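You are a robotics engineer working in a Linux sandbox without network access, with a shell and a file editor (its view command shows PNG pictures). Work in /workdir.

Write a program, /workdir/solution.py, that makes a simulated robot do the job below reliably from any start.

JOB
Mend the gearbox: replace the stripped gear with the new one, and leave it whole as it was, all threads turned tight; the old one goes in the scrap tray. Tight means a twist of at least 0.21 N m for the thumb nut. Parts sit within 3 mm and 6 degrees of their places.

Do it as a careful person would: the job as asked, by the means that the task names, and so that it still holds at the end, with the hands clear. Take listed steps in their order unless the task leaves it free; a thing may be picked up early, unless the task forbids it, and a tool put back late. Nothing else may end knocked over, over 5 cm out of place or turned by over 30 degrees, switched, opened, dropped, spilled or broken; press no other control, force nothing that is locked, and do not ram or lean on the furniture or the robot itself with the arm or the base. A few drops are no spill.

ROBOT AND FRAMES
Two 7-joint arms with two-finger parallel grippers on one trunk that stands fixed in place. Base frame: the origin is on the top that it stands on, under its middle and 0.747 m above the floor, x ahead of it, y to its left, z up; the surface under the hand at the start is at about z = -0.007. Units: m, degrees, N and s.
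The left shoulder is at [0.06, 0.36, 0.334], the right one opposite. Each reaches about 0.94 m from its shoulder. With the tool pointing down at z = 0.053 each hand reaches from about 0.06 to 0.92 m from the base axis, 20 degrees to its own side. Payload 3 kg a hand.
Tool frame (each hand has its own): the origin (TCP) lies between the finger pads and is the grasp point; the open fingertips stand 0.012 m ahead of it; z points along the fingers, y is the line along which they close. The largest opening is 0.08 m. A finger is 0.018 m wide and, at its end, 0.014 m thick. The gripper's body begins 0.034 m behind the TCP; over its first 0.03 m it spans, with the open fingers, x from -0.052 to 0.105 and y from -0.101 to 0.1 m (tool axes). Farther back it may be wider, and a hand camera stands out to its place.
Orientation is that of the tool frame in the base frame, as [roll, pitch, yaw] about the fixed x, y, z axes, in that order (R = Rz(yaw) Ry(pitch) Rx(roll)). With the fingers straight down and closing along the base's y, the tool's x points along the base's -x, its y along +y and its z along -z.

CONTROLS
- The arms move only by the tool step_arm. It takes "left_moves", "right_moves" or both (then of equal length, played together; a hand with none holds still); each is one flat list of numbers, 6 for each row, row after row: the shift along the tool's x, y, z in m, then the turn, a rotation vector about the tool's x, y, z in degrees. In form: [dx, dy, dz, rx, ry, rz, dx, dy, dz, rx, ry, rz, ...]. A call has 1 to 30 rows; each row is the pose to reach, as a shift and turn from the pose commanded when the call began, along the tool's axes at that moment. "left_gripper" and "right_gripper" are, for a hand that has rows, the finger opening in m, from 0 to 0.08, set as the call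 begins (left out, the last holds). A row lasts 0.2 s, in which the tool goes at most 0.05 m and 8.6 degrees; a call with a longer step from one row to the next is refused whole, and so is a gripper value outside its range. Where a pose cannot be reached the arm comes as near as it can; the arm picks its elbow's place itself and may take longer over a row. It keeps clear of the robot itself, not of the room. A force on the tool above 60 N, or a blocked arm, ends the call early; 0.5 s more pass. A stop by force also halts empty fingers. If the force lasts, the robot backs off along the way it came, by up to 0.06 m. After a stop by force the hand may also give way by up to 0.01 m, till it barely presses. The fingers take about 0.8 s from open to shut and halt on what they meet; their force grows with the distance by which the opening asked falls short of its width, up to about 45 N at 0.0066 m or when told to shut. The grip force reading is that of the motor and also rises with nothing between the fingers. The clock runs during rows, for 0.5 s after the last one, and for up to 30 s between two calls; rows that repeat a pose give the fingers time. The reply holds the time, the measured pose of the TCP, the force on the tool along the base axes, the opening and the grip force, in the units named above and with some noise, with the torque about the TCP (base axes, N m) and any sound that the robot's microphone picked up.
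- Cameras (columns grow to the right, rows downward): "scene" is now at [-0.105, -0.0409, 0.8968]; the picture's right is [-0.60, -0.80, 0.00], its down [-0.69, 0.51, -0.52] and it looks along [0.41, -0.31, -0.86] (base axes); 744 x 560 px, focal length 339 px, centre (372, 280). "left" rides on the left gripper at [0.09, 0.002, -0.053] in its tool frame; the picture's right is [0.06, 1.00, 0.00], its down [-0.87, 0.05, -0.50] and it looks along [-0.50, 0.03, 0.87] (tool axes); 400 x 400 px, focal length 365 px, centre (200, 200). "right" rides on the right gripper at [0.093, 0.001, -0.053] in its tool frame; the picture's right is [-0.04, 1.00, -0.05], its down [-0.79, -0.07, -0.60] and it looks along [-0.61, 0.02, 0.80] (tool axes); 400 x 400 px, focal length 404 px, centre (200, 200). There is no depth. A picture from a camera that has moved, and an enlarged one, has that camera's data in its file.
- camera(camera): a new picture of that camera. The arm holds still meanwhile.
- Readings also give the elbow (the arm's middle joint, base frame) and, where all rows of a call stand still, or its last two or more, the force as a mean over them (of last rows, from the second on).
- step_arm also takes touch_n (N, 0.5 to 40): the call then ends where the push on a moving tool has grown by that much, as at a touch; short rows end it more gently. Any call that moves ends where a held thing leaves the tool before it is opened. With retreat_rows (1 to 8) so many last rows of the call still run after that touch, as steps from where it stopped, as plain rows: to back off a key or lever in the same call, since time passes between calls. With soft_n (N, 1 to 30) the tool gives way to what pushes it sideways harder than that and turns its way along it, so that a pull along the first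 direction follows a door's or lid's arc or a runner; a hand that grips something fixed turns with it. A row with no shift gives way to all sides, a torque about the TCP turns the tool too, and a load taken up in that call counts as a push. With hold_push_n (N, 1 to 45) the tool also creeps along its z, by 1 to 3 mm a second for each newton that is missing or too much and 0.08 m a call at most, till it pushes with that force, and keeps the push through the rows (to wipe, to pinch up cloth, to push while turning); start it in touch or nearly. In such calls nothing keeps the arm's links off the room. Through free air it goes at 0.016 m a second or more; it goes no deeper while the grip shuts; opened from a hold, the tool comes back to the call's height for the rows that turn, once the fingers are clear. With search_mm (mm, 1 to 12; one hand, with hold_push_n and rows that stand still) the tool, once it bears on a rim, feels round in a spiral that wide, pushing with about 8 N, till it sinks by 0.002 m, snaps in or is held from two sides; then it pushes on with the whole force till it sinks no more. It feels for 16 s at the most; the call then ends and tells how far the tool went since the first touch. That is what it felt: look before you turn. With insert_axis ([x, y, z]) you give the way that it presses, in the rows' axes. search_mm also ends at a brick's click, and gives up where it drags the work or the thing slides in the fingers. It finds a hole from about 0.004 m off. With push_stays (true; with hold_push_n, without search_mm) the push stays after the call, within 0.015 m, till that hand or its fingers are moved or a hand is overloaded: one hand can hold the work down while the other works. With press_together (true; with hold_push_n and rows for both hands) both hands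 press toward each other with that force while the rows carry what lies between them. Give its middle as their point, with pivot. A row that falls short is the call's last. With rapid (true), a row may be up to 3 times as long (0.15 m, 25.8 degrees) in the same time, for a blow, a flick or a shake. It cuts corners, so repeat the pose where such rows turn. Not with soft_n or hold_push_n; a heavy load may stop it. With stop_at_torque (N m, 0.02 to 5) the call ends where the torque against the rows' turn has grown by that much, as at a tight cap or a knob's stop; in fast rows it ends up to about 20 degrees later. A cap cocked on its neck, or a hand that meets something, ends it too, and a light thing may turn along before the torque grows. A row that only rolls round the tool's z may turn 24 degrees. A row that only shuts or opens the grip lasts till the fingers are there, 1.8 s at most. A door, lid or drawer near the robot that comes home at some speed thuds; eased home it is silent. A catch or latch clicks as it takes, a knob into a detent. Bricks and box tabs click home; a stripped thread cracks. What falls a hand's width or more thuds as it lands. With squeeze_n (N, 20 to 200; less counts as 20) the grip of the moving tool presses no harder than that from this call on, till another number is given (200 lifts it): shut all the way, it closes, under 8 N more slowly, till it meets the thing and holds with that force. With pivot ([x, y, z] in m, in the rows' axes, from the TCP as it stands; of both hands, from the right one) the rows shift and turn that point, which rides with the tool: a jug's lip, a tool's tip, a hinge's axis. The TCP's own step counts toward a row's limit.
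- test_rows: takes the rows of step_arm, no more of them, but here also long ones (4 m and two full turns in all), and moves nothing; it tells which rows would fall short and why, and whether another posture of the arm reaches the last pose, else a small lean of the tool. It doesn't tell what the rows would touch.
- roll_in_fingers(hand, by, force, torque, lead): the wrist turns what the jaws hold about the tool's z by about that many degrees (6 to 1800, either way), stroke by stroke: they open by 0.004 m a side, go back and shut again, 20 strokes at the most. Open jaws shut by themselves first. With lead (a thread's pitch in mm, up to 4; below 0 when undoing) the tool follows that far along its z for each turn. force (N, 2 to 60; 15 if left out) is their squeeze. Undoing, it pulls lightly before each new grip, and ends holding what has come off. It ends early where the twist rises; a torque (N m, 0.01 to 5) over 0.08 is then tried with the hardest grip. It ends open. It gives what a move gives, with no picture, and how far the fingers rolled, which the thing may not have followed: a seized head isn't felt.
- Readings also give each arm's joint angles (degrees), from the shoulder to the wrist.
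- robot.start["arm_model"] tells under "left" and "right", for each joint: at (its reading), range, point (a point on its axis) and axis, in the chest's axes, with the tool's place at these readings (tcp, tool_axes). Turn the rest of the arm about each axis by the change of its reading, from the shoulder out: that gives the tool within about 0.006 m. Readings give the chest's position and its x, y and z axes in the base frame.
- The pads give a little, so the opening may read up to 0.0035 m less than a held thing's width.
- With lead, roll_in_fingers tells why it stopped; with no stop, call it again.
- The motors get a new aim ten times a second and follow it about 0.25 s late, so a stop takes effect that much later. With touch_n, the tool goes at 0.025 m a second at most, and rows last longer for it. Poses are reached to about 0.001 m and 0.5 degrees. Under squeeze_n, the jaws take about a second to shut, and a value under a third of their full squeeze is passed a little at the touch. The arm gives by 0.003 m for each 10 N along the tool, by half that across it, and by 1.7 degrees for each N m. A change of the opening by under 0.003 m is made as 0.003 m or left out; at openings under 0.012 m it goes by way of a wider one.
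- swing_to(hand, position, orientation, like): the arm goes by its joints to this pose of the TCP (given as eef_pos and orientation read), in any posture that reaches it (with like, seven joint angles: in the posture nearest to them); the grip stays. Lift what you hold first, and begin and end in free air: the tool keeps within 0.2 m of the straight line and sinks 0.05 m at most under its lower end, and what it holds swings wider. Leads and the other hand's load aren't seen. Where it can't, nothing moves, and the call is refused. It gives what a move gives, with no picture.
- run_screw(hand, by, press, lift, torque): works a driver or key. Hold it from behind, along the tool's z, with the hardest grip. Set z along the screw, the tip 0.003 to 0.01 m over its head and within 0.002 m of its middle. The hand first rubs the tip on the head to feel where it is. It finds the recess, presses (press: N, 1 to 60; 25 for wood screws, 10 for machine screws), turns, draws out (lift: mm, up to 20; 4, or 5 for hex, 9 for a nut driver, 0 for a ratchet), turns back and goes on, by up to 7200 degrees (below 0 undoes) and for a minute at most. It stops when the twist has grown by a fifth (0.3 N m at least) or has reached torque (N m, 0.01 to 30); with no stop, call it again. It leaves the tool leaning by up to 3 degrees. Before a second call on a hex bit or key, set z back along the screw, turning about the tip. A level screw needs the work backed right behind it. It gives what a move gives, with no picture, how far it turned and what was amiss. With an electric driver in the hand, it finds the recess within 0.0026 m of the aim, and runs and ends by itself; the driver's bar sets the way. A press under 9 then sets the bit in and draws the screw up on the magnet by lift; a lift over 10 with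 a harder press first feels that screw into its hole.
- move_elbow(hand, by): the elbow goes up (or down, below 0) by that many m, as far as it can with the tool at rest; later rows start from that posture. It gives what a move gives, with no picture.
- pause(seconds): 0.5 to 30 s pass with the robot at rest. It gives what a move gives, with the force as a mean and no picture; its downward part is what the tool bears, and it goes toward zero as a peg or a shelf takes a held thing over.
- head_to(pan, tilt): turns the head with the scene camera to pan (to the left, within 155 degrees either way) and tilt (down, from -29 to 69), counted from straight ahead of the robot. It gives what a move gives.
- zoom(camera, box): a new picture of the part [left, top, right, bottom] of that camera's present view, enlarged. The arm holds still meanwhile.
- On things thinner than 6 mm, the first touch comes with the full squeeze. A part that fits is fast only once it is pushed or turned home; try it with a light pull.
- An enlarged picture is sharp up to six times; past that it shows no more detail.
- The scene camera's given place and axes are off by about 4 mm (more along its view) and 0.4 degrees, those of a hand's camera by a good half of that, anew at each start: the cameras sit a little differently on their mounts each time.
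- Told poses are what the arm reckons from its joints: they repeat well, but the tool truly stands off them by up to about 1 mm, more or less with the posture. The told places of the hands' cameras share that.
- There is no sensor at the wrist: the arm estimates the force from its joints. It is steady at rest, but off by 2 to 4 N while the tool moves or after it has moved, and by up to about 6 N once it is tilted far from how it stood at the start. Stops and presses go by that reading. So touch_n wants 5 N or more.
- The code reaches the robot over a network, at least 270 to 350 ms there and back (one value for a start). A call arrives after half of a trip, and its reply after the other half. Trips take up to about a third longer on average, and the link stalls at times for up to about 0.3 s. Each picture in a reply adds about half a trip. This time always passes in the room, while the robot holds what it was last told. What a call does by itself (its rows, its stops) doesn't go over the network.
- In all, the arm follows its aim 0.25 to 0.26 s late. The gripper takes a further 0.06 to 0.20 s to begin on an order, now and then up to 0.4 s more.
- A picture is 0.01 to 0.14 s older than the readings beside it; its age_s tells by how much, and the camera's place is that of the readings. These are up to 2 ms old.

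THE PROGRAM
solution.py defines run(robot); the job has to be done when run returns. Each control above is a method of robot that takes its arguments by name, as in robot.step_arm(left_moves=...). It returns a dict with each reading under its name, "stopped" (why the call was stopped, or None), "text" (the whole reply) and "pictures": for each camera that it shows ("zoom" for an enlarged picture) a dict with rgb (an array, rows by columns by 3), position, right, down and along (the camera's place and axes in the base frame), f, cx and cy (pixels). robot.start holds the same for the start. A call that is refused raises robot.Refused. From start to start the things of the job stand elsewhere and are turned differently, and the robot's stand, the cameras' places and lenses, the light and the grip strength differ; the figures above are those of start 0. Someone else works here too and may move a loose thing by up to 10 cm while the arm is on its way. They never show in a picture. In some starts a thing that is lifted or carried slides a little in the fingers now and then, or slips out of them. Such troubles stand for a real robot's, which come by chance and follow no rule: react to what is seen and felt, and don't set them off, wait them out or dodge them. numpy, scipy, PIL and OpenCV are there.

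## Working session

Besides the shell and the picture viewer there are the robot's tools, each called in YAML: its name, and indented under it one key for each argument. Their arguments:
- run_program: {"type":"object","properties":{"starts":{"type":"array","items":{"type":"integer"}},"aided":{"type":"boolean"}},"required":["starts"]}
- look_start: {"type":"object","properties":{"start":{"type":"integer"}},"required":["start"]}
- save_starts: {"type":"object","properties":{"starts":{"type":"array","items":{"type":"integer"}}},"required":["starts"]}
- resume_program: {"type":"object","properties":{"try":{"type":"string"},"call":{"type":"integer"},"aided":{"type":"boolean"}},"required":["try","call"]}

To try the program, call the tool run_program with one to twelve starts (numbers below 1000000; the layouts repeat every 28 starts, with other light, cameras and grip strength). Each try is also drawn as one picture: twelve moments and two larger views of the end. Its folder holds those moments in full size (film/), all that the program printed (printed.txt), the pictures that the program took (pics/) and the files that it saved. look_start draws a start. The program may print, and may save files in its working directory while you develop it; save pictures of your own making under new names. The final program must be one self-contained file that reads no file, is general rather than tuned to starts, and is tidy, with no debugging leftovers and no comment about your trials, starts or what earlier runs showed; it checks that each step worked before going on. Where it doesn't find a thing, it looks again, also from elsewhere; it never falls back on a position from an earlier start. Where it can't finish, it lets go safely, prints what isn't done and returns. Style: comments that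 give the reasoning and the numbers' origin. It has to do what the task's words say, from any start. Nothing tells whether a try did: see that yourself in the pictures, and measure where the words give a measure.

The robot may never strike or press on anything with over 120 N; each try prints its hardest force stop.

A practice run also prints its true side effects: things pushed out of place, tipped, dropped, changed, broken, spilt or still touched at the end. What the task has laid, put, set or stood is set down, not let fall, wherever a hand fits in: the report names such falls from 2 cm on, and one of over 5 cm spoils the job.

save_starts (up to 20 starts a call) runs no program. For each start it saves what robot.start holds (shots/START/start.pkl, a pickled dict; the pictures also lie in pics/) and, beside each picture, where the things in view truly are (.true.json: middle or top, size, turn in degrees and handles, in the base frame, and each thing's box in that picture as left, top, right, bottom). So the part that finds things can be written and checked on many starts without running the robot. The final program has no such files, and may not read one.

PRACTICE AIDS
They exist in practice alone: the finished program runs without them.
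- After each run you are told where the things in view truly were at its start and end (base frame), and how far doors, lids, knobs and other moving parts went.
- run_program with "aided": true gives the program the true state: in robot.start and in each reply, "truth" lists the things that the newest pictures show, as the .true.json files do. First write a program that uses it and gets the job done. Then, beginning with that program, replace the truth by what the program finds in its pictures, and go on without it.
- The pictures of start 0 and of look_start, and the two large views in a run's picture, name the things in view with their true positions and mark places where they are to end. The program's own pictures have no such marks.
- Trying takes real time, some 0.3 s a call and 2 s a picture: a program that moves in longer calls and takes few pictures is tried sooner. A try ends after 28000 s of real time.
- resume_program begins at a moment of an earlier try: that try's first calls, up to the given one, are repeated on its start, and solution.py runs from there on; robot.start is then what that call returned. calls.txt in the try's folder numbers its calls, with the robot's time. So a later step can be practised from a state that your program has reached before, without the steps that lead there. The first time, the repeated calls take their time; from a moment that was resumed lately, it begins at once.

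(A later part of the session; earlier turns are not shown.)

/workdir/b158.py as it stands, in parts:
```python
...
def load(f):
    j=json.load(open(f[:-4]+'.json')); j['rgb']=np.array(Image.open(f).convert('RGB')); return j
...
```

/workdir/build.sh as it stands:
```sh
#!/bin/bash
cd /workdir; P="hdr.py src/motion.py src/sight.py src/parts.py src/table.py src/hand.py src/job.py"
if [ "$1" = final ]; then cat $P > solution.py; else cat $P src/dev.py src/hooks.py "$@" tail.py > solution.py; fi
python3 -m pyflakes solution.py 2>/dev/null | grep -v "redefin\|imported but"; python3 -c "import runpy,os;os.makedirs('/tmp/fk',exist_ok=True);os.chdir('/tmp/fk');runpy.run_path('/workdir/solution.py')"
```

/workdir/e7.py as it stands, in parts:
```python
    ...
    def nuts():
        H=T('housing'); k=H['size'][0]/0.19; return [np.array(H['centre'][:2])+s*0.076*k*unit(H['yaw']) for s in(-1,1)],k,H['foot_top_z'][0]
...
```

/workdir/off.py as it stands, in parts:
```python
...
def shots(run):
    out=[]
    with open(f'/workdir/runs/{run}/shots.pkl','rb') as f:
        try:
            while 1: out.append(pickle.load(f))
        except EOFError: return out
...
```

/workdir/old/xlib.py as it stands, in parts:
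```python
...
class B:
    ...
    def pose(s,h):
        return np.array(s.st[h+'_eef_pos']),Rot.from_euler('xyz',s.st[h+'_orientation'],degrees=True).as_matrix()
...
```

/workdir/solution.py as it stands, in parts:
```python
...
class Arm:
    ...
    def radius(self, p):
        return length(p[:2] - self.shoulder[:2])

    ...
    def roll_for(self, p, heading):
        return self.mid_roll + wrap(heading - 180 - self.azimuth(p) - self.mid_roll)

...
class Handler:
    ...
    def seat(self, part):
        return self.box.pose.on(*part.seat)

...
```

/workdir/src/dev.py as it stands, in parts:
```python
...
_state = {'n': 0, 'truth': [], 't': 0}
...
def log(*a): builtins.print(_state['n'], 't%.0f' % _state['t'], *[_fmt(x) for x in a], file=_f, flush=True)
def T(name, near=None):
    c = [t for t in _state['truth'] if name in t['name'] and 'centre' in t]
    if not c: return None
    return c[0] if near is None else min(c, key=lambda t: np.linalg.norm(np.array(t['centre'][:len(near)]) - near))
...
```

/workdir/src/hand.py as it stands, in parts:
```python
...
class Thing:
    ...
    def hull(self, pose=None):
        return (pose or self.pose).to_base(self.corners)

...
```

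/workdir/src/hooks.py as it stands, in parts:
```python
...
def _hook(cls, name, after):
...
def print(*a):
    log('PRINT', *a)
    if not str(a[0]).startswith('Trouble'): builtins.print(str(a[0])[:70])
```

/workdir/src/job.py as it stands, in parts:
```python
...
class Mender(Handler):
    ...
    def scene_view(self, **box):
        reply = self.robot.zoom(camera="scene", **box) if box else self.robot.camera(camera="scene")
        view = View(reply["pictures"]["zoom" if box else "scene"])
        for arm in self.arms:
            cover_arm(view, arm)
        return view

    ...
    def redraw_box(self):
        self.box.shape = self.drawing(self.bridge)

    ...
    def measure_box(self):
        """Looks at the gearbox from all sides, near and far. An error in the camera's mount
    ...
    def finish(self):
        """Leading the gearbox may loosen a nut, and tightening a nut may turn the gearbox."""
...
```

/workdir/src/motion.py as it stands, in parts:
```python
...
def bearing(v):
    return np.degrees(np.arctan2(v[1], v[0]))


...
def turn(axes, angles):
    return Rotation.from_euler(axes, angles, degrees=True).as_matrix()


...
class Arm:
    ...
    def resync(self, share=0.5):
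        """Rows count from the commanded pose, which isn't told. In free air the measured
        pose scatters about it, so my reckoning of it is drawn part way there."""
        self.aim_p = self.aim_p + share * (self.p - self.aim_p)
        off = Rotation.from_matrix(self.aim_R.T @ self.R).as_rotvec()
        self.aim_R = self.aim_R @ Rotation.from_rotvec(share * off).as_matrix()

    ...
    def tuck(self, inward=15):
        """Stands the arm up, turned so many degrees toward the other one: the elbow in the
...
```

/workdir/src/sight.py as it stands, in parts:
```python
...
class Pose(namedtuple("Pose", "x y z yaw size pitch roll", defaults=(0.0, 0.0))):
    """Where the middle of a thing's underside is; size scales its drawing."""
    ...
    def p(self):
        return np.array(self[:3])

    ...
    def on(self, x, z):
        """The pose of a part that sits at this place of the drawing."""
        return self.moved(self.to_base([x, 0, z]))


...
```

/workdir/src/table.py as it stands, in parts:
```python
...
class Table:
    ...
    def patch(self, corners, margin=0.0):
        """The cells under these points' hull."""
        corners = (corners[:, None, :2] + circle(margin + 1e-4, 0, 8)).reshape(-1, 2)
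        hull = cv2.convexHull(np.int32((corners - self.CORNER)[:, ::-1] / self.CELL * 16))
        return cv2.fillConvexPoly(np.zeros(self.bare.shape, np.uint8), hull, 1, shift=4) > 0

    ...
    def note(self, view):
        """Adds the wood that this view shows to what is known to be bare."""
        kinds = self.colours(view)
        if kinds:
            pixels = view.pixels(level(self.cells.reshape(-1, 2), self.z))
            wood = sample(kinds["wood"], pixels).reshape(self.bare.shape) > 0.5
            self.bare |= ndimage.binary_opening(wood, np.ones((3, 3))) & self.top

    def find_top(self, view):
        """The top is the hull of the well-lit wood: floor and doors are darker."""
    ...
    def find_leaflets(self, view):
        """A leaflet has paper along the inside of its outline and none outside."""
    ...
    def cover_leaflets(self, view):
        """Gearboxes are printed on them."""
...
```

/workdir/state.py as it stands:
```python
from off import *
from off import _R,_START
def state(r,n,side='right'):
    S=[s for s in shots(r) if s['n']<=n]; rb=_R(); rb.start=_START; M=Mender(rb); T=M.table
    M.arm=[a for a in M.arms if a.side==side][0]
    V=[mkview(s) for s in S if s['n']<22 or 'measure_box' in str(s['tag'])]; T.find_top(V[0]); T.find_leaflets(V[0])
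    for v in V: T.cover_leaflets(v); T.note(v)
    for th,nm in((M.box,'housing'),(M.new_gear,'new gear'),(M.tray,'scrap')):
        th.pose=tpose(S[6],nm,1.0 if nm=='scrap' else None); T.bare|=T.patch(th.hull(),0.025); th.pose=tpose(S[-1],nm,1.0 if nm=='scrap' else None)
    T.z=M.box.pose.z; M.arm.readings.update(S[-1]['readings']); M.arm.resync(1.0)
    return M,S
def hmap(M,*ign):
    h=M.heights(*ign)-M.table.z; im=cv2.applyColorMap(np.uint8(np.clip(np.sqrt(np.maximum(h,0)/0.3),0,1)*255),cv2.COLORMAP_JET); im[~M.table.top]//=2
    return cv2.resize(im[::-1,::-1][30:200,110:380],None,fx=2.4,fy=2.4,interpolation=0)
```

```bash
cd /workdir && cat src/motion.py
```

```text
UP = np.array([0.0, 0.0, 1.0])


class Trouble(Exception):
    """A step could not be done."""


class OutOfReach(Trouble):
    """The arm fell short of a pose."""


def wrap(angle, period=360.0):
    return (angle + period / 2) % period - period / 2


def unit(angle):
    return np.stack([np.cos(np.radians(angle)), np.sin(np.radians(angle))], axis=-1)


def bearing(v):
    return np.degrees(np.arctan2(v[1], v[0]))


def length(v):
    return np.linalg.norm(v, axis=-1)


def turn(axes, angles):
    return Rotation.from_euler(axes, angles, degrees=True).as_matrix()


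def at(xy, z):
    return np.array([xy[0], xy[1], z])


def tool_axes(heading, tilt=0.0):
    """Fingers down, the camera's side toward `heading`. A tilt about the line on which
    the jaws close swings the fingertips that way too, and raises the camera."""
    (c, s), (ct, st) = unit(heading), unit(tilt)
    return np.array([[c * ct, s, c * st], [s * ct, -c, s * st], [st, 0.0, -ct]])


def between(start, end, step, sweep):
    """Poses from one to the other, at most `step` metres and `sweep` degrees apart."""
    spin = Rotation.from_matrix(start[1].T @ end[1]).as_rotvec()
    n = int(max(length(end[0] - start[0]) / step, np.degrees(length(spin)) / sweep)) + 1
    return [(start[0] + (end[0] - start[0]) * s, start[1] @ Rotation.from_rotvec(spin * s).as_matrix())
            for s in np.arange(1, n + 1) / n]


# ---------------------------------------------------------------- the arms

class Arm:
    """One arm, worked like a crane: its links stay near the upright plane through the
    shoulder. `roll` is the hand's turn against that plane, anticlockwise from above and
    0 with the camera toward the shoulder."""

    # Shoulder to wrist: 0.212 m with the elbow at its stop and 0.72 m stretched. Close
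    # to either the arm throws its elbow to the side.
    STRETCH = (0.232, 0.69)

    def __init__(self, robot, side, readings):
        self.robot, self.side, self.readings = robot, side, readings
        self.model = model = robot.start["arm_model"][side]
        joints = np.array(model["point"])
        self.shoulder = joints[0] + robot.start["chest position"]
        self.inward = -np.sign(self.shoulder[1])
        self.sense = np.sign(model["axis"][0][2])  # the left arm's joints count the other way
        wrist = np.array(model["tcp"]) - joints[5]
        self.hand_length = abs(wrist @ model["axis"][6])
        self.wrist_offset = np.sqrt(wrist @ wrist - self.hand_length ** 2)
        self.mid_roll = -self.sense * np.mean(model["range"][6])
        self.roll_span = np.ptp(model["range"][6]) / 2 - 25  # the elbow's place uses up some
        self.aim_p, self.aim_R = self.p, self.R
        camera = robot.start["pictures"][side]
        self.eye = self.R.T @ (camera["position"] - self.p)
        # The fingers fill the foot of the picture, so the camera aims a little high.
        self.gaze = self.R.T @ (np.array(camera["along"]) - 0.1 * np.array(camera["down"]))
        self.mount = np.zeros(6)

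    def reading(self, name):
        return np.array(self.readings[f"{self.side}_{name}"])

    @property
    def p(self):
        return self.reading("eef_pos")

    @property
    def R(self):
        return turn("xyz", self.reading("orientation"))

    @property
    def opening(self):
        return float(self.reading("opening"))

    def azimuth(self, p):
        return bearing(p[:2] - self.shoulder[:2])

    def radius(self, p):
        return length(p[:2] - self.shoulder[:2])

    def place(self, azimuth, radius, z):
        return at(self.shoulder[:2] + radius * unit(azimuth), z)

    def roll_for(self, p, heading):
        return self.mid_roll + wrap(heading - 180 - self.azimuth(p) - self.mid_roll)

    def heading_for(self, p, roll):
        return self.azimuth(p) + 180 + roll

    def stance(self):
        """The commanded pose as place, heading and tilt."""
        x = self.aim_R[:, 0]
        return self.aim_p.copy(), bearing(x), np.degrees(np.arcsin(x[2]))

    def wrist(self, p, R):
        """The wrist stands off the tool's axis on the side of the elbow, which is some
        0.3 m over the shoulder."""
        top = p - self.hand_length * R[:, 2]
        side = R[:, :2] @ (R[:, :2].T @ (self.shoulder + 0.3 * UP - top))
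        return top + self.wrist_offset * side / length(side)

    def too_near(self, p, R):
        return self.radius(self.wrist(p, R)) < self.STRETCH[0]

    def reaches(self, p, R):
        return (not self.too_near(p, R) and length(self.wrist(p, R) - self.shoulder) < self.STRETCH[1]
                and abs(self.roll_for(p, bearing(R[:, 0])) - self.mid_roll) < self.roll_span)

    def play(self, poses, grip=None, **options):
        """Runs through these base-frame poses, a row each; tells why it stopped, if it did."""
        while poses:
            rows = []
            for p, R in poses[:30]:
                spin = Rotation.from_matrix(self.aim_R.T @ R).as_rotvec(degrees=True)
                if rows and length(spin - rows[-1][3:]) > 90:
                    break  # rotation vectors jump at half a turn
                rows.append(np.r_[self.aim_R.T @ (p - self.aim_p), spin])
            order = {f"{self.side}_moves": np.round(np.ravel(rows), 6).tolist()}
            if grip is not None:
                order[f"{self.side}_gripper"] = float(min(grip, 0.08))
            reply = self.robot.step_arm(**order, **options)
            self.readings.update(reply)
            self.aim_p, self.aim_R = poses[len(rows) - 1]
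            if reply["stopped"] or "hold_push_n" in options:
                self.resync(1.0)
            if reply["stopped"]:
                return reply["stopped"]
            poses, grip = poses[len(rows):], None
        return None

    def resync(self, share=0.5):
        """Rows count from the commanded pose, which isn't told. In free air the measured
        pose scatters about it, so my reckoning of it is drawn part way there."""
        self.aim_p = self.aim_p + share * (self.p - self.aim_p)
        off = Rotation.from_matrix(self.aim_R.T @ self.R).as_rotvec()
        self.aim_R = self.aim_R @ Rotation.from_rotvec(share * off).as_matrix()

    def line(self, p, R=None, step=0.03, grip=None, **options):
        """A straight move at `step` metres a row."""
        end = (p, self.aim_R if R is None else R)
        return self.play(between((self.aim_p, self.aim_R), end, step, 8), grip, **options)

    def jaws(self, opening, **options):
        self.play([(self.aim_p, self.aim_R)], opening, **options)

    def spin(self, angle, step=22.5, grip=None, z=None, **options):
        """Works the jaws, then goes to height z, then rolls anticlockwise by angle."""
        poses = [] if grip is None else [(self.aim_p, self.aim_R)]
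        p = self.aim_p
        if z is not None:
            p = at(p, z)
            poses.append((p, self.aim_R))
        angle *= 0.99999  # so that half a turn fits into one call
        n = int(np.ceil(abs(angle) / step))
        poses += [(p, self.aim_R @ turn("z", -angle * i / n)) for i in range(1, n + 1)]
        return self.play(poses, grip, **options)

    def arc(self, start, end, walled):
        """Poses from one stance to another, swinging round the shoulder: nearer the middle of
        the arm's reach where a wall is in the way, and farther out where it would fold too far."""
        a, b = [np.array([self.azimuth(p), self.radius(p), p[2], self.roll_for(p, heading), tilt])
                for p, heading, tilt in (start, end)]
        d = b - a
        way = length([np.radians(d[0]) * max(a[1], b[1]), d[1], d[2]])
        n = int(max(way / 0.025, np.hypot(d[0] + d[3], d[4]) / 7.5)) + 1
        poses = [(start[0], tool_axes(*start[1:]))]
        for azimuth, radius, z, roll, tilt in a + np.outer(np.arange(1, n) / n, d):
            p, R, middle = self.place(azimuth, radius, z), tool_axes(azimuth + 180 + roll, tilt), self.place(0, 0.4, z)
            while length(middle - p) > 0.01 and walled(p, R):
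                p += 0.01 * (middle - p) / length(middle - p)
            while self.too_near(p, R):
                p = self.place(self.azimuth(p), self.radius(p) + 0.003, z)
            poses.append((p, R))
        return poses + [(end[0], tool_axes(*end[1:]))]

    def follow(self, poses, grip=None, step=0.045):
        """A move through free air, which has to arrive."""
        path = [(self.aim_p, self.aim_R)]
        for pose in poses:
            # Coming down on a thing at 12 mm a row, the arm stops at under 100 N.
            way = pose[0] - path[-1][0]
            sinking = pose[0][2] < 0.25 and way[2] < -0.012
            path += between(path[-1], pose, min(step, -0.012 * length(way) / way[2]) if sinking else step, 8.3)
        stopped = self.play(path[1:], grip)
        short = length(self.p - path[-1][0]) > 0.005 or abs(self.R - path[-1][1]).max() > 0.05
        self.resync(1.0 if short else 0.5)
        if stopped:
            raise Trouble(f"the {self.side} arm was {stopped}")
        if short:
            raise OutOfReach(f"the {self.side} arm fell short of its place")

    def swing(self, p, R, like):
        """Goes to a pose by the joints; tells whether there was a way."""
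        try:
            self.readings.update(self.robot.swing_to(
                hand=self.side, position=p.tolist(), like=[float(angle) for angle in like],
                orientation=Rotation.from_matrix(R).as_euler("xyz", degrees=True).tolist()))
        except self.robot.Refused:
            return False
        self.aim_p, self.aim_R = p, R
        if self.readings["stopped"]:
            self.resync(1.0)
        return True

    def tuck(self, inward=15):
        """Stands the arm up, turned so many degrees toward the other one: the elbow in the
        crane's plane, the hand high over all on the table."""
        azimuth = inward * self.inward
        self.line(at(self.aim_p, max(self.aim_p[2], 0.40)), step=0.04)
        self.resync(1.0)
        return self.swing(self.place(azimuth, 0.32, 0.56), tool_axes(azimuth + 180),
                          [self.sense * azimuth, -30, 0, 120, 0, 90, 0])

    def unwind(self):
        """A wrist that has gone round the wrong way would soon be at its stop."""
        if abs(self.reading("joint angles")[4]) > 125:
            self.tuck(self.azimuth(self.p) * self.inward)

    def rates(self, joints):
        """How the tool shifts and turns with each joint, in this posture."""
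        points, axes = np.array([*self.model["point"], self.model["tcp"]]), np.array(self.model["axis"], float)
        for i, angle in enumerate(joints - self.model["at"]):
            R = Rotation.from_rotvec(axes[i] * angle, degrees=True).as_matrix()
            points[i + 1:] = (points[i + 1:] - points[i]) @ R.T + points[i]
            axes[i + 1:] = axes[i + 1:] @ R.T
        return np.c_[np.cross(axes, points[-1] - points[:-1]), axes].T

    def awkwardness(self, joints):
        """Chiefly the joints' travel for a shift of the tool, in radians to the metre. It is
        5 or 6 in a good posture; from about 11 on, the arm may shudder against a hard thing."""
        to_stops = abs(joints - np.transpose(self.model["range"])).min(axis=0)
        return (np.linalg.norm(np.linalg.pinv(self.rates(joints))[:, :3], 2)
                + abs(joints[2]) / 25 + np.maximum(3 - to_stops / 2, 0).sum())

    def ease(self):
        """Left to itself the arm wanders into awkward postures. This takes it to the best one
        nearby, the tool at rest, in stages of 32 degrees, in which the tool strays by 1 mm."""
        now, (low, high) = self.reading("joint angles"), np.transpose(self.model["range"])
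        best, stages = self.awkwardness(now) - 1, []
        for way in np.outer((1, -1), np.linalg.svd(self.rates(now))[2][-1]):
            path = [now]
            while len(path) < 36 and np.all((path[-1] + 4 * way > low) & (path[-1] + 4 * way < high)):
                path.append(path[-1] + 4 * way)
                idle = np.linalg.svd(self.rates(path[-1]))[2][-1]  # the joints' move that leaves the tool alone
                way = idle * np.sign(idle @ way)
                if (cost := self.awkwardness(path[-1])) < best:
                    best, stages = cost, path[:0:-8][::-1]
        for like in stages:
            if not self.swing(self.aim_p, self.aim_R, like):
                break
```

```bash
cd /workdir && cat > /tmp/h2.py <<'EOF'
_P = lambda p: np.round([p.x, p.y], 3).tolist() + [round(p.yaw, 1)]
_hook(Mender, 'tightening_stance', lambda s, r, n, b: (n.seat[0], 'home' if b is s.home else 'box', _P(b), round(n.flats, 1), r and (round(s.arm.radius(r[0]), 3), round(s.arm.roll_for(r[0], r[1])), r[2])))
_hook(Mender, 'tighten', lambda s, r, n: (n.seat[0], n.tightness))
_hook(Mender, 'put_back', lambda s, r: (_P(s.box.pose), _P(s.home), [n.tightness for n in s.nuts]))
def _ld(s, r, b, g, *a):
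    if b is s.box.pose and 'places' not in str(_state.get('tag')) and 'work_place' not in str(_state.get('tag')):
        return (_P(b), _P(g), r and (r[0].seat[0], r[1][-1][2], len(r[1])))
_hook(Mender, 'next_lead', _ld)
_hook(Mender, 'any_lead', _ld)
EOF
grep -n "class Pose" -A12 src/sight.py | head -30; ./build.sh /tmp/h2.py; tail -3 solution.py
```

```text
28:class Pose(namedtuple("Pose", "x y z yaw size pitch roll", defaults=(0.0, 0.0))):
29-    """Where the middle of a thing's underside is; size scales its drawing."""
30-
31-    @property
32-    def p(self):
33-        return np.array(self[:3])
34-
35-    @property
36-    def xy(self):
37-        return np.array(self[:2])
38-
39-    @property
40-    def R(self):
    try: _run0(Spy(robot))
    except Exception:
        log(traceback.format_exc()); builtins.print('CRASH')
```

run_program:
  starts: [175,203,231,259]
  aided: true

```text
start 175: the program ran to its end; ended at 1358 s after 709 calls; force stops 0; side effects: none; picture: runs/049_start175/film.png
truly, at the start (base frame, m): gearbox housing middle [0.265, -0.357, 0.044], turned -155.0 degrees; step gear middle [0.279, -0.351, 0.049], turned -155.0 degrees; new gear middle [0.342, -0.505, 0.007], turned 144.0 degrees; gear bridge middle [0.265, -0.357, 0.072], turned -155.0 degrees; thumb nut middle [0.334, -0.325, 0.086], turned 80.0 degrees; stripped gear middle [0.246, -0.366, 0.054], turned -155.0 degrees; gearbox leaflet middle [0.583, -0.268, 0.121], turned -89.0 degrees
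truly, at the end (base frame, m): gearbox housing middle [0.264, -0.356, 0.044], turned -156.0 degrees; step gear middle [0.278, -0.351, 0.049], turned -156.0 degrees; new gear middle [0.244, -0.365, 0.054], turned -142.0 degrees; gear bridge middle [0.265, -0.357, 0.071], turned -156.0 degrees; thumb nut middle [0.333, -0.326, 0.085], turned 7.0 degrees; thumb nut middle [0.194, -0.387, 0.085], turned 7.0 degrees; stripped gear middle [0.363, -0.631, 0.011], turned 177.0 degrees; scrap tray top [0.363, -0.631, 0.001], turned -85.0 degrees
truly, parts that move: motor pinion turns from 0 (shut) to 360 (open) degrees: 0 at the start, 0 to 0 on the way, 0 at the end
The gearbox is mended; its nuts took 0.34 and 0.31 N m.

start 203: the program ran to its end; ended at 1398 s after 702 calls; force stops 0; side effects: none; picture: runs/049_start203/film.png
truly, at the start (base frame, m): gearbox housing middle [0.265, -0.357, 0.044], turned -155.0 degrees; step gear middle [0.279, -0.351, 0.049], turned -155.0 degrees; new gear middle [0.342, -0.505, 0.007], turned 144.0 degrees; gear bridge middle [0.265, -0.357, 0.072], turned -155.0 degrees; thumb nut middle [0.334, -0.325, 0.086], turned 80.0 degrees; stripped gear middle [0.246, -0.366, 0.054], turned -155.0 degrees; gearbox leaflet middle [0.583, -0.268, 0.121], turned -89.0 degrees
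truly, at the end (base frame, m): gearbox housing middle [0.266, -0.356, 0.044], turned -156.0 degrees; step gear middle [0.28, -0.351, 0.049], turned -156.0 degrees; new gear middle [0.246, -0.365, 0.054], turned -157.0 degrees; gear bridge middle [0.266, -0.357, 0.071], turned -156.0 degrees; thumb nut middle [0.335, -0.326, 0.085], turned 3.0 degrees; thumb nut middle [0.196, -0.387, 0.085], turned 5.0 degrees; stripped gear middle [0.362, -0.63, 0.011], turned 177.0 degrees; scrap tray top [0.363, -0.63, 0.001], turned -85.0 degrees
truly, parts that move: motor pinion turns from 0 (shut) to 360 (open) degrees: -0 at the start, -0 to -0 on the way, 0 at the end
The gearbox is mended; its nuts took 0.86 and 0.90 N m.

start 231: the program ran to its end; ended at 1352 s after 704 calls; force stops 0; side effects: none; picture: runs/049_start231/film.png
truly, at the start (base frame, m): gearbox housing middle [0.265, -0.357, 0.044], turned -155.0 degrees; step gear middle [0.279, -0.351, 0.049], turned -155.0 degrees; new gear middle [0.342, -0.505, 0.007], turned 144.0 degrees; gear bridge middle [0.265, -0.357, 0.072], turned -155.0 degrees; thumb nut middle [0.334, -0.325, 0.086], turned 80.0 degrees; stripped gear middle [0.246, -0.366, 0.054], turned -155.0 degrees; gearbox leaflet middle [0.583, -0.268, 0.121], turned -89.0 degrees
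truly, at the end (base frame, m): gearbox housing middle [0.265, -0.357, 0.044], turned -157.0 degrees; step gear middle [0.278, -0.352, 0.049], turned -157.0 degrees; new gear middle [0.246, -0.366, 0.054], turned -171.0 degrees; gear bridge middle [0.265, -0.358, 0.071], turned -157.0 degrees; thumb nut middle [0.334, -0.327, 0.085], turned -17.0 degrees; thumb nut middle [0.195, -0.387, 0.085], turned -38.0 degrees; stripped gear middle [0.363, -0.632, 0.011], turned 138.0 degrees; scrap tray top [0.363, -0.631, 0.001], turned -85.0 degrees
truly, parts that move: motor pinion turns from 0 (shut) to 360 (open) degrees: -0 at the start, -0 to -0 on the way, 0 at the end
The gearbox is mended; its nuts took 0.56 and 0.53 N m.

start 259: the program ran to its end; ended at 1459 s after 727 calls; force stops 0; side effects: none; picture: runs/049_start259/film.png
truly, at the start (base frame, m): gearbox housing middle [0.265, -0.357, 0.044], turned -155.0 degrees; step gear middle [0.279, -0.351, 0.049], turned -155.0 degrees; new gear middle [0.342, -0.505, 0.007], turned 144.0 degrees; gear bridge middle [0.265, -0.357, 0.072], turned -155.0 degrees; thumb nut middle [0.334, -0.325, 0.086], turned 80.0 degrees; stripped gear middle [0.246, -0.366, 0.054], turned -155.0 degrees; gearbox leaflet middle [0.583, -0.268, 0.121], turned -89.0 degrees
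truly, at the end (base frame, m): gearbox housing middle [0.264, -0.356, 0.044], turned -156.0 degrees; step gear middle [0.278, -0.35, 0.049], turned -156.0 degrees; new gear middle [0.245, -0.365, 0.054], turned -156.0 degrees; gear bridge middle [0.264, -0.357, 0.071], turned -156.0 degrees; thumb nut middle [0.333, -0.326, 0.085], turned 6.0 degrees; thumb nut middle [0.195, -0.387, 0.085], turned 11.0 degrees; stripped gear middle [0.364, -0.631, 0.011], turned 178.0 degrees; scrap tray top [0.363, -0.631, 0.001], turned -85.0 degrees
truly, parts that move: motor pinion turns from 0 (shut) to 360 (open) degrees: -0 at the start, -0 to -0 on the way, 0 at the end
The gearbox is mended; its nuts took 0.34 and 0.47 N m.
```

```bash
cd /workdir && for s in 175 259; do echo == $s; awk '/sits/{l=NR} {a[NR]=$0} END{for(i=l;i<=NR;i++)print a[i]}' runs/049_start$s/log.txt | cut -c1-150 | head -50; done; ls runs/048_start175/pics | wc -l; ls runs/048_start175/pics | tail -5; diff <(cut -d' ' -f1,4 runs/048_start175/calls.txt) <(cut -d' ' -f1,4 runs/049_start175/calls.txt) | head -5; cat b158.py | head -30
```

```text
== 175
636 t1233 height_on_seat sits 0.0013 0.71 thumb nut T(thumb nut [0.39,-0.435,0.085] y70.0 t0)
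638 t1236 refine True 0.58 gearbox err[0.9 -0.3 -0.5] yaw0.3 lean0/0
638 t1236 next_lead [0.401,-0.36,262.3] [0.265,-0.357,204.8] [0.076,50,29]
638 t1236 next_lead [0.401,-0.36,262.3] [0.265,-0.357,204.8] [0.076,50,29]
648 t1263 refine True 0.63 gearbox err[1.3 -0.5 -0.5] yaw-0.5 lean0/0
648 t1263 tightening_stance 0.076 home [0.265,-0.357,204.8] -441.4 [0.14,0,50]
648 t1263 next_lead [0.264,-0.361,201.5] [0.265,-0.357,204.8] [-0.076,15,3]
658 t1281 refine True 0.63 gearbox err[0.5 -0.8 -0.5] yaw-0.2 lean0/0
658 t1281 tightening_stance -0.076 home [0.265,-0.357,204.8] -84.2 [0.276,-22,15]
658 t1281 walk 0.0021
658 t1281 put_back [0.264,-0.357,203.8] [0.265,-0.357,204.8] [0,0]
658 t1281 tightening_stance -0.076 box [0.264,-0.357,203.8] -84.2 [0.276,-22,15]
658 t1281 tightening_stance -0.076 box [0.264,-0.357,203.8] -84.2 [0.276,-22,15]
658 t1281 tightening_stance -0.076 box [0.264,-0.357,203.8] -84.2 [0.276,-22,15]
663 t1292 twist 0.33 2.5 [16] T(thumb nut [0.333,-0.326,0.085] y8.0 t0) -156
666 t1296 twist 0.46 2.5 [16] T(thumb nut [0.333,-0.326,0.085] y7.0 t0) -156
669 t1300 twist 0.34 2.5 [16] T(thumb nut [0.333,-0.326,0.085] y7.0 t0) -156
669 t1300 draw_tight 0.34 16
670 t1300 swing False 0 0.65 -156 203.8
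673 t1304 refine True 0.61 gearbox err[0.4 -0.8 -0.5] yaw-0.2 lean0/0
673 t1304 tighten -0.076 0.34
673 t1304 tightening_stance 0.076 box [0.264,-0.357,203.8] -441.4 [0.138,-1,50]
673 t1304 tightening_stance 0.076 box [0.264,-0.357,203.8] -441.4 [0.138,-1,50]
673 t1304 tightening_stance 0.076 box [0.264,-0.357,203.8] -441.4 [0.138,-1,50]
678 t1316 twist 0.32 2.5 [16] T(thumb nut [0.194,-0.387,0.085] y11.0 t0) -156
683 t1322 twist None 2.5 [23] T(thumb nut [0.194,-0.387,0.085] y8.0 t0) -156
688 t1328 twist 0.28 2.5 [16] T(thumb nut [0.194,-0.387,0.085] y8.0 t0) -156
693 t1334 twist 0.35 2.5 [16] T(thumb nut [0.194,-0.387,0.085] y8.0 t0) -156
698 t1340 twist 0.27 2.5 [16] T(thumb nut [0.194,-0.387,0.085] y7.0 t0) -156
703 t1346 twist 0.31 2.5 [16] T(thumb nut [0.194,-0.387,0.085] y7.0 t0) -156
703 t1346 draw_tight 0.31 16
704 t1346 swing False 0 0.13 -156 203.8
707 t1352 refine True 0.62 gearbox err[0.4 -1.1 -0.5] yaw-0.2 lean0/0
707 t1352 tighten 0.076 0.31
707 t1352 finish T(thumb nut [0.333,-0.326,0.085] y7.0 t0) T(thumb nut [0.194,-0.387,0.085] y7.0 t0) T(housing [0.264,-0.356,0.044] y-156.0 t0)
709 t1358 PRINT The gearbox is mended; its nuts took 0.34 and 0.31 N m.
== 259
669 t1345 height_on_seat sits 0 0.78 thumb nut T(thumb nut [0.391,-0.433,0.085] y73.0 t0)
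671 t1348 refine True 0.66 gearbox err[0.5 0.3 0.3] yaw0.1 lean0/0
671 t1348 next_lead [0.399,-0.358,264.1] [0.265,-0.357,204.8] [0.076,50,29]
671 t1348 next_lead [0.399,-0.358,264.1] [0.265,-0.357,204.8] [0.076,50,29]
681 t1376 refine True 0.75 gearbox err[0.7 -0.4 0.3] yaw0.1 lean0/0
681 t1376 tightening_stance 0.076 home [0.265,-0.357,204.8] -124.8 [0.14,2,50]
681 t1376 next_lead [0.266,-0.359,202.1] [0.265,-0.357,204.8] [-0.076,15,2]
691 t1395 refine True 0.72 gearbox err[0.3 -0.4 0.3] yaw0.1 lean0/0
691 t1395 tightening_stance -0.076 home [0.265,-0.357,204.8] -399.9 [0.277,-22,15]
691 t1395 walk 0.0022
691 t1395 put_back [0.264,-0.356,204.1] [0.265,-0.357,204.8] [0,0]
691 t1395 tightening_stance -0.076 box [0.264,-0.356,204.1] -399.9 [0.276,22,15]
691 t1395 tightening_stance -0.076 box [0.264,-0.356,204.1] -399.9 [0.276,22,15]
691 t1395 tightening_stance -0.076 box [0.264,-0.356,204.1] -399.9 [0.276,22,15]
696 t1407 twist 0.43 2.5 [23] T(thumb nut [0.333,-0.325,0.085] y8.0 t0) -156
699 t1411 twist 0.35 2.5 [23] T(thumb nut [0.333,-0.326,0.085] y7.0 t0) -156
704 t1418 twist 0.34 2.5 [23] T(thumb nut [0.333,-0.326,0.085] y6.0 t0) -156
704 t1418 draw_tight 0.34 23
705 t1418 swing False 0 0.8 -156 204.1
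708 t1423 refine True 0.76 gearbox err[0.3 -0.6 0.3] yaw-0.1 lean0/0
708 t1423 tighten -0.076 0.34
708 t1423 tightening_stance 0.076 box [0.264,-0.357,203.9] -124.8 [0.138,1,50]
708 t1423 tightening_stance 0.076 box [0.264,-0.357,203.9] -124.8 [0.138,1,50]
708 t1423 tightening_stance 0.076 box [0.264,-0.357,203.9] -124.8 [0.138,1,50]
715 t1437 twist None 2.5 [23] T(thumb nut [0.195,-0.387,0.085] y12.0 t0) -156
718 t1442 twist 0.49 2.5 [16] T(thumb nut [0.195,-0.387,0.085] y12.0 t0) -156
721 t1446 twist 0.47 2.5 [16] T(thumb nut [0.195,-0.387,0.085] y11.0 t0) -156
721 t1446 draw_tight 0.47 16
722 t1446 swing False 0 0.15 -156 203.9
725 t1453 refine True 0.76 gearbox err[0.5 -0.6 0.3] yaw-0.1 lean0/0
725 t1453 tighten 0.076 0.47
725 t1453 finish T(thumb nut [0.333,-0.326,0.085] y6.0 t0) T(thumb nut [0.195,-0.387,0.085] y11.0 t0) T(housing [0.264,-0.356,0.044] y-156.0 t0)
727 t1459 PRINT The gearbox is mended; its nuts took 0.34 and 0.47 N m.
640
991_right.png
994_right.json
994_right.png
996_right.json
996_right.png
18,49c18,49
< 18 swing_to
< 19 camera
< 20 step_arm
< 21 swing_to
from state import *
from off import _R,_START
import json
from PIL import Image
def load(f):
    j=json.load(open(f[:-4]+'.json')); j['rgb']=np.array(Image.open(f).convert('RGB')); return j
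rb=_R(); rb.start=_START; M=Mender(rb); A=arms(shots('043_start141')[0])
def views(run,lo,hi):
    for f in sorted(glob.glob(f'runs/{run}/pics/*.png')):
        n=int(f.split('/')[-1].split('_')[0])
        if not lo<=n<=hi: continue
        v=View(load(f))
        if 'scene' in f or 'zoom' in f:
            for a in A.values(): cover_arm(v,a)
        if 'scene' in f: M.table=Table(); M.table.find_top(v); M.table.find_leaflets(v)
        M.table.cover_leaflets(v); M.table.note(v)
        if 'scene' not in f: yield n,v
if __name__=='__main__':
    for n,v in views('047_start158',7,130):
        r={k:(round(float(s),2),np.round(p[:2],2).tolist()) for k,(s,p) in spot_things(M.table,v).items() if p and s>0.2}
        if r: print(n,r)
    T=M.table; print('far edge',[round(T.cells[:,T.index(np.array([0,y]))[1],0][T.top[:,T.index(np.array([0,y]))[1]]].max(),3) for y in(-.6,-.4,-.2,0,.2)])
```

```bash
cd /workdir && cat > b175.py <<'EOF'
from b158 import *
run=sys.argv[1]; lo,hi=int(sys.argv[2]),int(sys.argv[3])
fs=sorted(glob.glob(f'runs/{run}/pics/*_right.png'),key=lambda f:int(f.split('/')[-1].split('_')[0]))
tt={int(l.split()[0]):l.split()[1] for l in open(f'runs/{run}/calls.txt')}
j0=load(fs[0]); print(fs[0],{k:v for k,v in j0.items() if k!='rgb'})
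S=shots('049_start175'); s=[s for s in S if s['cam']=='right'][-1]
R=turn('xyz',s['o']); C=np.array([s['pic'][k] for k in('right','down','along')]).T; Rc=R.T@C; pc=R.T@(np.array(s['pic']['position'])-s['p'])
last=0
for f in fs:
    n=int(f.split('/')[-1].split('_')[0])
    if not lo<=n<=hi: continue
    j=json.load(open(f[:-4]+'.json')); C=np.array([j[k] for k in('right','down','along')]).T; Rt=C@Rc.T; p=np.array(j['position'])-Rt@pc
    print(n,'+%d'%(n-last),tt[n],np.round(p,3),'h%.0f t%.0f'%(bearing(Rt[:,0]),np.degrees(np.arcsin(Rt[2,0])))); last=n
EOF
python3 b175.py 048_start175 620 1000 | cut -c1-200
```

```text
runs/048_start175/pics/000_right.png {'position': [0.6107, -0.3612, 0.2918], 'right': [-0.007, 0.9999, -0.0083], 'down': [0.8476, 0.0104, 0.5305], 'along': [0.5305, -0.0034, -0.8476], 'f': 336.3, 'cx'
622 +622 1199.8 [ 0.394 -0.433  0.096] h-76 t0
629 +7 1212.3 [ 0.394 -0.432  0.096] h-101 t0
633 +4 1215.9 [ 0.394 -0.433  0.096] h-124 t0
637 +4 1222.6 [ 0.394 -0.433  0.096] h-146 t0
641 +4 1228.0 [ 0.394 -0.433  0.095] h-169 t0
646 +5 1236.5 [ 0.394 -0.433  0.095] h169 t0
652 +6 1246.5 [ 0.394 -0.433  0.096] h156 t0
660 +8 1269.3 [ 0.393 -0.433  0.095] h-94 t-0
664 +4 1275.5 [ 0.394 -0.433  0.095] h-117 t-0
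668 +4 1285.4 [ 0.394 -0.433  0.095] h-139 t-0
672 +4 1290.5 [ 0.393 -0.433  0.095] h-162 t-0
676 +4 1294.7 [ 0.394 -0.433  0.095] h176 t-0
680 +4 1300.1 [ 0.393 -0.433  0.094] h153 t-0
688 +8 1310.3 [ 0.394 -0.433  0.095] h-92 t-0
698 +10 1322.5 [ 0.394 -0.433  0.094] h-100 t0
701 +3 1326.6 [ 0.382 -0.342  0.201] h151 t-0
703 +2 1329.4 [ 0.382 -0.343  0.201] h151 t-0
705 +2 1331.6 [ 0.417 -0.436  0.164] h167 t0
707 +2 1334.2 [ 0.415 -0.492  0.132] h108 t40
709 +2 1337.0 [ 0.381 -0.343  0.201] h150 t0
719 +10 1354.6 [ 0.34  -0.352  0.185] h-179 t35
774 +55 1477.5 [ 0.34  -0.352  0.185] h-179 t35
777 +3 1481.5 [ 0.355 -0.622  0.168] h138 t-0
779 +2 1484.5 [ 0.374 -0.638  0.116] h138 t-0
789 +10 1497.8 [ 0.367 -0.454  0.201] h-73 t0
799 +10 1512.5 [ 0.38  -0.403  0.201] h108 t0
801 +2 1515.5 [ 0.379 -0.403  0.201] h108 t0
805 +4 1520.8 [ 0.404 -0.381  0.144] h86 t-0
808 +3 1525.0 [ 0.355 -0.524  0.144] h65 t-0
812 +4 1530.5 [ 0.408 -0.491  0.323] h108 t30
814 +2 1533.4 [ 0.404 -0.482  0.162] h108 t30
816 +2 1536.7 [ 0.451 -0.352  0.141] h-179 t20
818 +2 1538.9 [ 0.423 -0.525  0.121] h155 t40
820 +2 1541.9 [ 0.481 -0.444  0.257] h168 t40
822 +2 1543.4 [ 0.417 -0.46   0.292] h-145 t30
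824 +2 1550.9 [ 0.403 -0.328  0.144] h-89 t-0
826 +2 1553.8 [ 0.373 -0.476  0.144] h-115 t-0
828 +2 1556.5 [ 0.43  -0.471  0.324] h-42 t0
844 +16 1593.7 [ 0.364 -0.5    0.095] h-91 t0
881 +37 1661.2 [ 0.364 -0.5    0.094] h-119 t0
886 +5 1667.5 [ 0.379 -0.402  0.201] h108 t0
890 +4 1672.6 [ 0.378 -0.402  0.202] h108 t-0
894 +4 1676.9 [ 0.355 -0.621  0.168] h138 t-0
896 +2 1680.0 [ 0.373 -0.637  0.116] h138 t-0
898 +2 1682.4 [ 0.378 -0.402  0.201] h108 t0
909 +11 1695.7 [ 0.304 -0.374  0.2  ] h176 t20
919 +10 1708.2 [ 0.346 -0.351  0.186] h-179 t35
929 +10 1723.0 [ 0.342 -0.354  0.184] h-179 t35
991 +62 1857.1 [ 0.34  -0.353  0.184] h-179 t35
994 +3 1861.6 [ 0.356 -0.621  0.167] h138 t0
996 +2 1863.8 [ 0.374 -0.638  0.116] h138 t0
```

```bash
cd /workdir && sed -n 1,75p src/hand.py; grep -n "flats\|tightness\|slack" src/parts.py src/hand.py; ls /tmp/*.py | head -30
```

```text
# ---------------------------------------------------------------- finding and handling things

def hand_points(opening):
    """Points on the hand, in the tool frame: fingers, body, camera and the wrist above."""
    fingers = [[x, side * (opening / 2 + y), z] for side in (-1, 1) for x in (-0.009, 0.009)
               for y, z in ((0, 0.012), (0.014, 0.012), (0.018, -0.008), (0.028, -0.025))]
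    body = [[x, y, -0.034] for x in np.linspace(-0.052, 0.035, 7) for y in np.linspace(-0.101, 0.101, 15)]
    camera = [[x, y, z] for x, z in ((0.05, -0.034), (0.07, -0.034), (0.09, -0.034), (0.105, -0.034), (0.125, -0.07))
              for y in (-0.025, 0, 0.025)]
    return np.r_[fingers, body, camera, level(oblong(0.04, 0.101), -0.09), level(circle(0.08), -0.13)]


OPEN_HAND = hand_points(0.05)
FOOTPRINT = Shape(0.01).mark(oblong(0.095, 0.047), 0).edges[:, 0]


class Thing:
    """A thing of the job: its drawing, its outline and height, and the turn after which
    it looks the same."""

    rests = {0: 180}

    def __init__(self, name, shape, outline, height, period):
        self.name, self.shape, self.height, self.period = name, shape, height, period
        self.corners = np.r_[level(outline, 0), level(outline, height)]
        self.radius = length(outline).max()
        self.pose = None
        self.fell = False  # so that it may lie any way up

    def hull(self, pose=None):
        return (pose or self.pose).to_base(self.corners)

    def bottom(self, pose):
        return pose.to_base(self.shape.edges[:, 0])[:, 2].min()


class Part(Thing):
    """A part of the gearbox, with its seat (x, z) there. The jaws take it where it is
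    `width` across, with the fingertips `foot` above its underside. `rests` gives each lean at
    which it can lie, with the most that it may lean when let go so as to end that way."""

    def __init__(self, *looks, seat, width, foot, rests, fitted=True):
        super().__init__(*looks)
        self.seat, self.width, self.foot, self.rests, self.fitted = seat, width, foot, rests, fitted
        self.slack = 0.0  # how far it is above its seat
        self.flats = 0.0  # how the flats of a nut that bears stand to the gearbox
        self.tightness = 0.0  # the twist that a nut was proved to hold, or else 0

    def best_rest(self, axis, tilt):
        """The most upright way to leave it, with its axis thus in the tool frame of a hand
        now at this tilt, and the tilt for that. Beyond the tilts tried here, the camera or
        the hand's back would be on the table long before the part."""
        tilts = np.r_[tilt, np.arange(-25, 55 if self.shape is NUT else 66)]
        leans = np.degrees(np.arccos(np.clip(unit(tilts) @ [-axis[2], axis[0]], -1, 1)))
        rest = min(rest for rest, most in self.rests.items() if leans.min() <= most)
        return rest, tilts[np.argmin(np.maximum(abs(leans - rest), 1.5))]


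Hold = namedtuple("Hold", "p R")  # a held part's place and axes in the tool frame


class Handler:
    """Knows where things are, and moves one hand among them."""

    TILTS = (0, 10, -10, 15, 20, -20, 25, 30, 35, 40, 45, 50, 55, 60)
    ALL_TILTS = sorted(range(-45, 66, 5), key=abs)
    CARRY = 0.032  # over the table: clear of a part or tray that someone has moved
    WALL = 2.0  # in the map of heights: there is no getting over it
    SURE = 0.36  # a drawing's likeness on its thing is 0.45 or more, on anything else about 0.2

    def __init__(self, robot):
        self.robot = robot
        readings = dict(robot.start)
src/hand.py:47:        self.slack = 0.0  # how far it is above its seat
src/hand.py:48:        self.flats = 0.0  # how the flats of a nut that bears stand to the gearbox
src/hand.py:49:        self.tightness = 0.0  # the twist that a nut was proved to hold, or else 0
/tmp/back_t.py
/tmp/h2.py
/tmp/p.py
/tmp/reach_t.py
/tmp/traypics.py
```

```bash
cd /workdir && cat > src/res175.py <<'EOF'
def _setup(robot):
    M = Mender(robot); M.arm = [a for a in M.arms if a.side == 'right'][0]
    M.arm.tuck()
    wide = M.scene_view(); T_ = M.table
    T_.find_top(wide); T_.find_leaflets(wide); T_.cover_leaflets(wide); T_.note(wide)
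    h = T('housing'); k = h['size'][0] / 0.19
    T_.z = h['foot_top_z'][0]
    M.box.pose = Pose(*h['centre'][:2], T_.z, h['yaw'], k)
    t = [t for t in _state['truth'] if 'scrap' in t['name']][0]
    M.tray.pose = Pose(*t['top'][:2], T_.z, t['yaw'], 1.0)
    M.new_gear.fitted = True; M.old_gear.fitted = False
    for part in M.parts: part.pose = M.box.pose.on(*part.seat)
    M.old_gear.pose = None
    M.redraw_box()
    M.home = Pose(0.265, -0.357, T_.z, -155, k)
    T_.bare |= T_.patch(np.r_[M.box.hull(), M.box.hull(M.home)], 0.08)
    M.measure_box()
    M.nuts[1].flats = -101 - M.box.pose.yaw
    M.press = 16
    for n in M.nuts: n.tightness = 0.4
    return M
def _run0(robot):
    M = _setup(robot)
    log([n.seat for n in M.nuts])
    try: M.finish()
    except Trouble as e: print('X', e)
EOF
grep -n "def loose_things" -A6 src/hand.py; sed -n 737,755p src/job.py; ./build.sh /tmp/h2.py src/res175.py
```

```text
97:    def loose_things(self):
98-        things = [self.tray, self.box] + [part for part in self.parts if not part.fitted and part is not self.held]
99-        return [thing for thing in things if thing.pose]
100-
101-    def heights(self, *ignored, bold=False):
102-        """A map of the height that the hand has to stay above. A bold one leaves the small
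103-        things on the table to the touch, and the robot's body to the arm's own care;
    def scrap(self, gear):
        self.find(self.tray)
        if gear.fitted:
            self.lift_off(gear)
        for _ in range(6):
            if stance := self.held and self.tray_stance([self.level_tilt()]):
                if self.into_tray(gear, *stance):
                    return
                continue
            # A tray close to the shoulder takes a tilted hand, and so a new grip on the gear.
            if self.held:
                self.park()
            stance = self.tray_stance(self.TILTS)
            if stance is None:
                raise Trouble("the hand can't get at the tray")
            safe = [tilt for tilt in self.TILTS if self.tray_stance([tilt - 2]) and self.tray_stance([tilt + 2])]
            self.pick(gear, safe or [stance[2]])
        raise Trouble("the stripped gear does not get into the tray")
```

resume_program:
  try: "048_start175"
  call: 709
  aided: true

```text
start 175: the program ran to its end; ended at 1337 s after 0 calls; force stops 0; side effects: drive bridge is still touched; drive nut is still touched; picture: runs/050_start175/film.png
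truly, at the start (base frame, m): gearbox housing middle [0.265, -0.357, 0.044], turned -155.0 degrees; step gear middle [0.279, -0.351, 0.049], turned -155.0 degrees; new gear middle [0.342, -0.505, 0.007], turned 144.0 degrees; gear bridge middle [0.265, -0.357, 0.072], turned -155.0 degrees; thumb nut middle [0.334, -0.325, 0.086], turned 80.0 degrees; stripped gear middle [0.246, -0.366, 0.054], turned -155.0 degrees; gearbox leaflet middle [0.583, -0.268, 0.121], turned -89.0 degrees
truly, at the end (base frame, m): gearbox housing middle [0.263, -0.356, 0.044], turned -155.0 degrees; step gear middle [0.277, -0.35, 0.049], turned -155.0 degrees; new gear middle [0.244, -0.365, 0.054], turned -155.0 degrees; gear bridge middle [0.264, -0.356, 0.071], turned -155.0 degrees; thumb nut middle [0.332, -0.325, 0.085], turned 8.0 degrees; thumb nut middle [0.195, -0.388, 0.085], turned -3.0 degrees; scrap tray middle [0.363, -0.631, 0.011], turned -85.0 degrees; gearbox leaflet middle [0.583, -0.268, 0.121], turned -89.0 degrees
CRASH
```

```bash
cd /workdir && tail -8 runs/050_start175/log.txt | cut -c1-200; sed -n 688,722p runs/048_start175/calls.txt | tr '\n' ';'
```

```text
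  File "solution.py", line 934, in __init__
    self.arms = [Arm(robot, side, readings) for side in ("right", "left")]
                 ~~~^^^^^^^^^^^^^^^^^^^^^^^
  File "solution.py", line 91, in __init__
    camera = robot.start["pictures"][side]
             ~~~~~~~~~~~~~~~~~~~~~~~^^^^^^
KeyError: 'right'

688 1310.3 s step_arm;689 1311.5 s step_arm;690 1312.5 s step_arm;691 1313.5 s step_arm;692 1315.3 s step_arm;693 1316.3 s step_arm;694 1317.9 s step_arm;695 1318.9 s step_arm;696 1319.9 s step_arm;697 1321.5 s step_arm;698 1322.5 s step_arm;699 1323.8 s step_arm;700 1325.6 s step_arm;701 1326.6 s step_arm;702 1327.8 s step_arm;703 1329.4 s step_arm;704 1330.4 s step_arm;705 1331.6 s step_arm;706 1333.2 s step_arm;707 1334.2 s step_arm;708 1335.4 s step_arm;709 1337.0 s step_arm;710 1338.1 s step_arm;711 1339.3 s step_arm;712 1341.1 s step_arm;713 1342.1 s step_arm;714 1343.3 s step_arm;715 1344.7 s step_arm;716 1348.0 s step_arm;717 1348.3 s camera;718 1353.2 s step_arm;719 1354.6 s swing_to;720 1355.0 s camera;721 1357.6 s step_arm;722 1357.9 s camera;
```

save_starts:
  starts: [175]

```text
shots/175: start.pkl, pics/000_scene.true.json, pics/000_right.true.json, pics/000_left.true.json
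```

```bash
cd /workdir && grep camera runs/048_start175/calls.txt | awk '$1>625 && $1<730 {printf "%s ", $1}'; python3 - <<'EOF'
import re
s=open('/workdir/src/res175.py').read()
s=s.replace("    M = Mender(robot); M.arm =","    now = robot.start; robot.start = pickle.load(open('/workdir/shots/175/start.pkl', 'rb'))\n    M = Mender(robot)\n    for a in M.arms: a.readings.update(robot.pause(seconds=0.5)); a.resync(1.0)\n    M.arm =")
open('/workdir/src/res175.py','w').write(s)
EOF
./build.sh /tmp/h2.py src/res175.py
```

```text
626 633 643 646 648 650 652 654 664 717 720 722 
```

resume_program:
  try: "048_start175"
  call: 654
  aided: true

```text
start 175: the program ran to its end; ended at 1250 s after 0 calls; force stops 0; side effects: none; picture: runs/052_start175/film.png
truly, at the start (base frame, m): gearbox housing middle [0.265, -0.357, 0.044], turned -155.0 degrees; step gear middle [0.279, -0.351, 0.049], turned -155.0 degrees; new gear middle [0.342, -0.505, 0.007], turned 144.0 degrees; gear bridge middle [0.265, -0.357, 0.072], turned -155.0 degrees; thumb nut middle [0.334, -0.325, 0.086], turned 80.0 degrees; stripped gear middle [0.246, -0.366, 0.054], turned -155.0 degrees; gearbox leaflet middle [0.583, -0.268, 0.121], turned -89.0 degrees
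truly, at the end (base frame, m): gearbox housing middle [0.403, -0.358, 0.044], turned -97.0 degrees; step gear middle [0.404, -0.343, 0.049], turned -97.0 degrees; new gear middle [0.4, -0.379, 0.054], turned -97.0 degrees; gear bridge middle [0.402, -0.358, 0.071], turned -97.0 degrees; thumb nut middle [0.412, -0.283, 0.085], turned 66.0 degrees; thumb nut middle [0.393, -0.433, 0.085], turned 59.0 degrees; stripped gear middle [0.363, -0.631, 0.011], turned 179.0 degrees; scrap tray top [0.363, -0.631, 0.001], turned -85.0 degrees; motor pinion middle [0.408, -0.311, 0.038], turned to -0.0 degrees (shut 0.0, open 360.0); gearbox leaflet middle [0.583, -0.268, 0.121], turned -89.0 degrees; scrap tray middle [0.363, -0.631, 0.011], turned -85.0 degrees
truly, parts that move: motor pinion turns from 0 (shut) to 360 (open) degrees: -0 at the start, -0 to -0 on the way, -0 at the end
CRASH
```

```bash
cd /workdir; ls -d runs/05*; tail -8 runs/052_start175/log.txt | cut -c1-200; cat src/res175.py | head -8
```

```text
runs/050_start175
runs/052_start175
  File "solution.py", line 934, in __init__
    self.arms = [Arm(robot, side, readings) for side in ("right", "left")]
                 ~~~^^^^^^^^^^^^^^^^^^^^^^^
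  File "solution.py", line 91, in __init__
    camera = robot.start["pictures"][side]
             ~~~~~~~~~~~~~~~~~~~~~~~^^^^^^
KeyError: 'left'

def _setup(robot):
    now = robot.start; robot.start = pickle.load(open('/workdir/shots/175/start.pkl', 'rb'))
    M = Mender(robot)
    for a in M.arms: a.readings.update(robot.pause(seconds=0.5)); a.resync(1.0)
    M.arm = [a for a in M.arms if a.side == 'right'][0]
    M.arm.tuck()
    wide = M.scene_view(); T_ = M.table
    T_.find_top(wide); T_.find_leaflets(wide); T_.cover_leaflets(wide); T_.note(wide)
```

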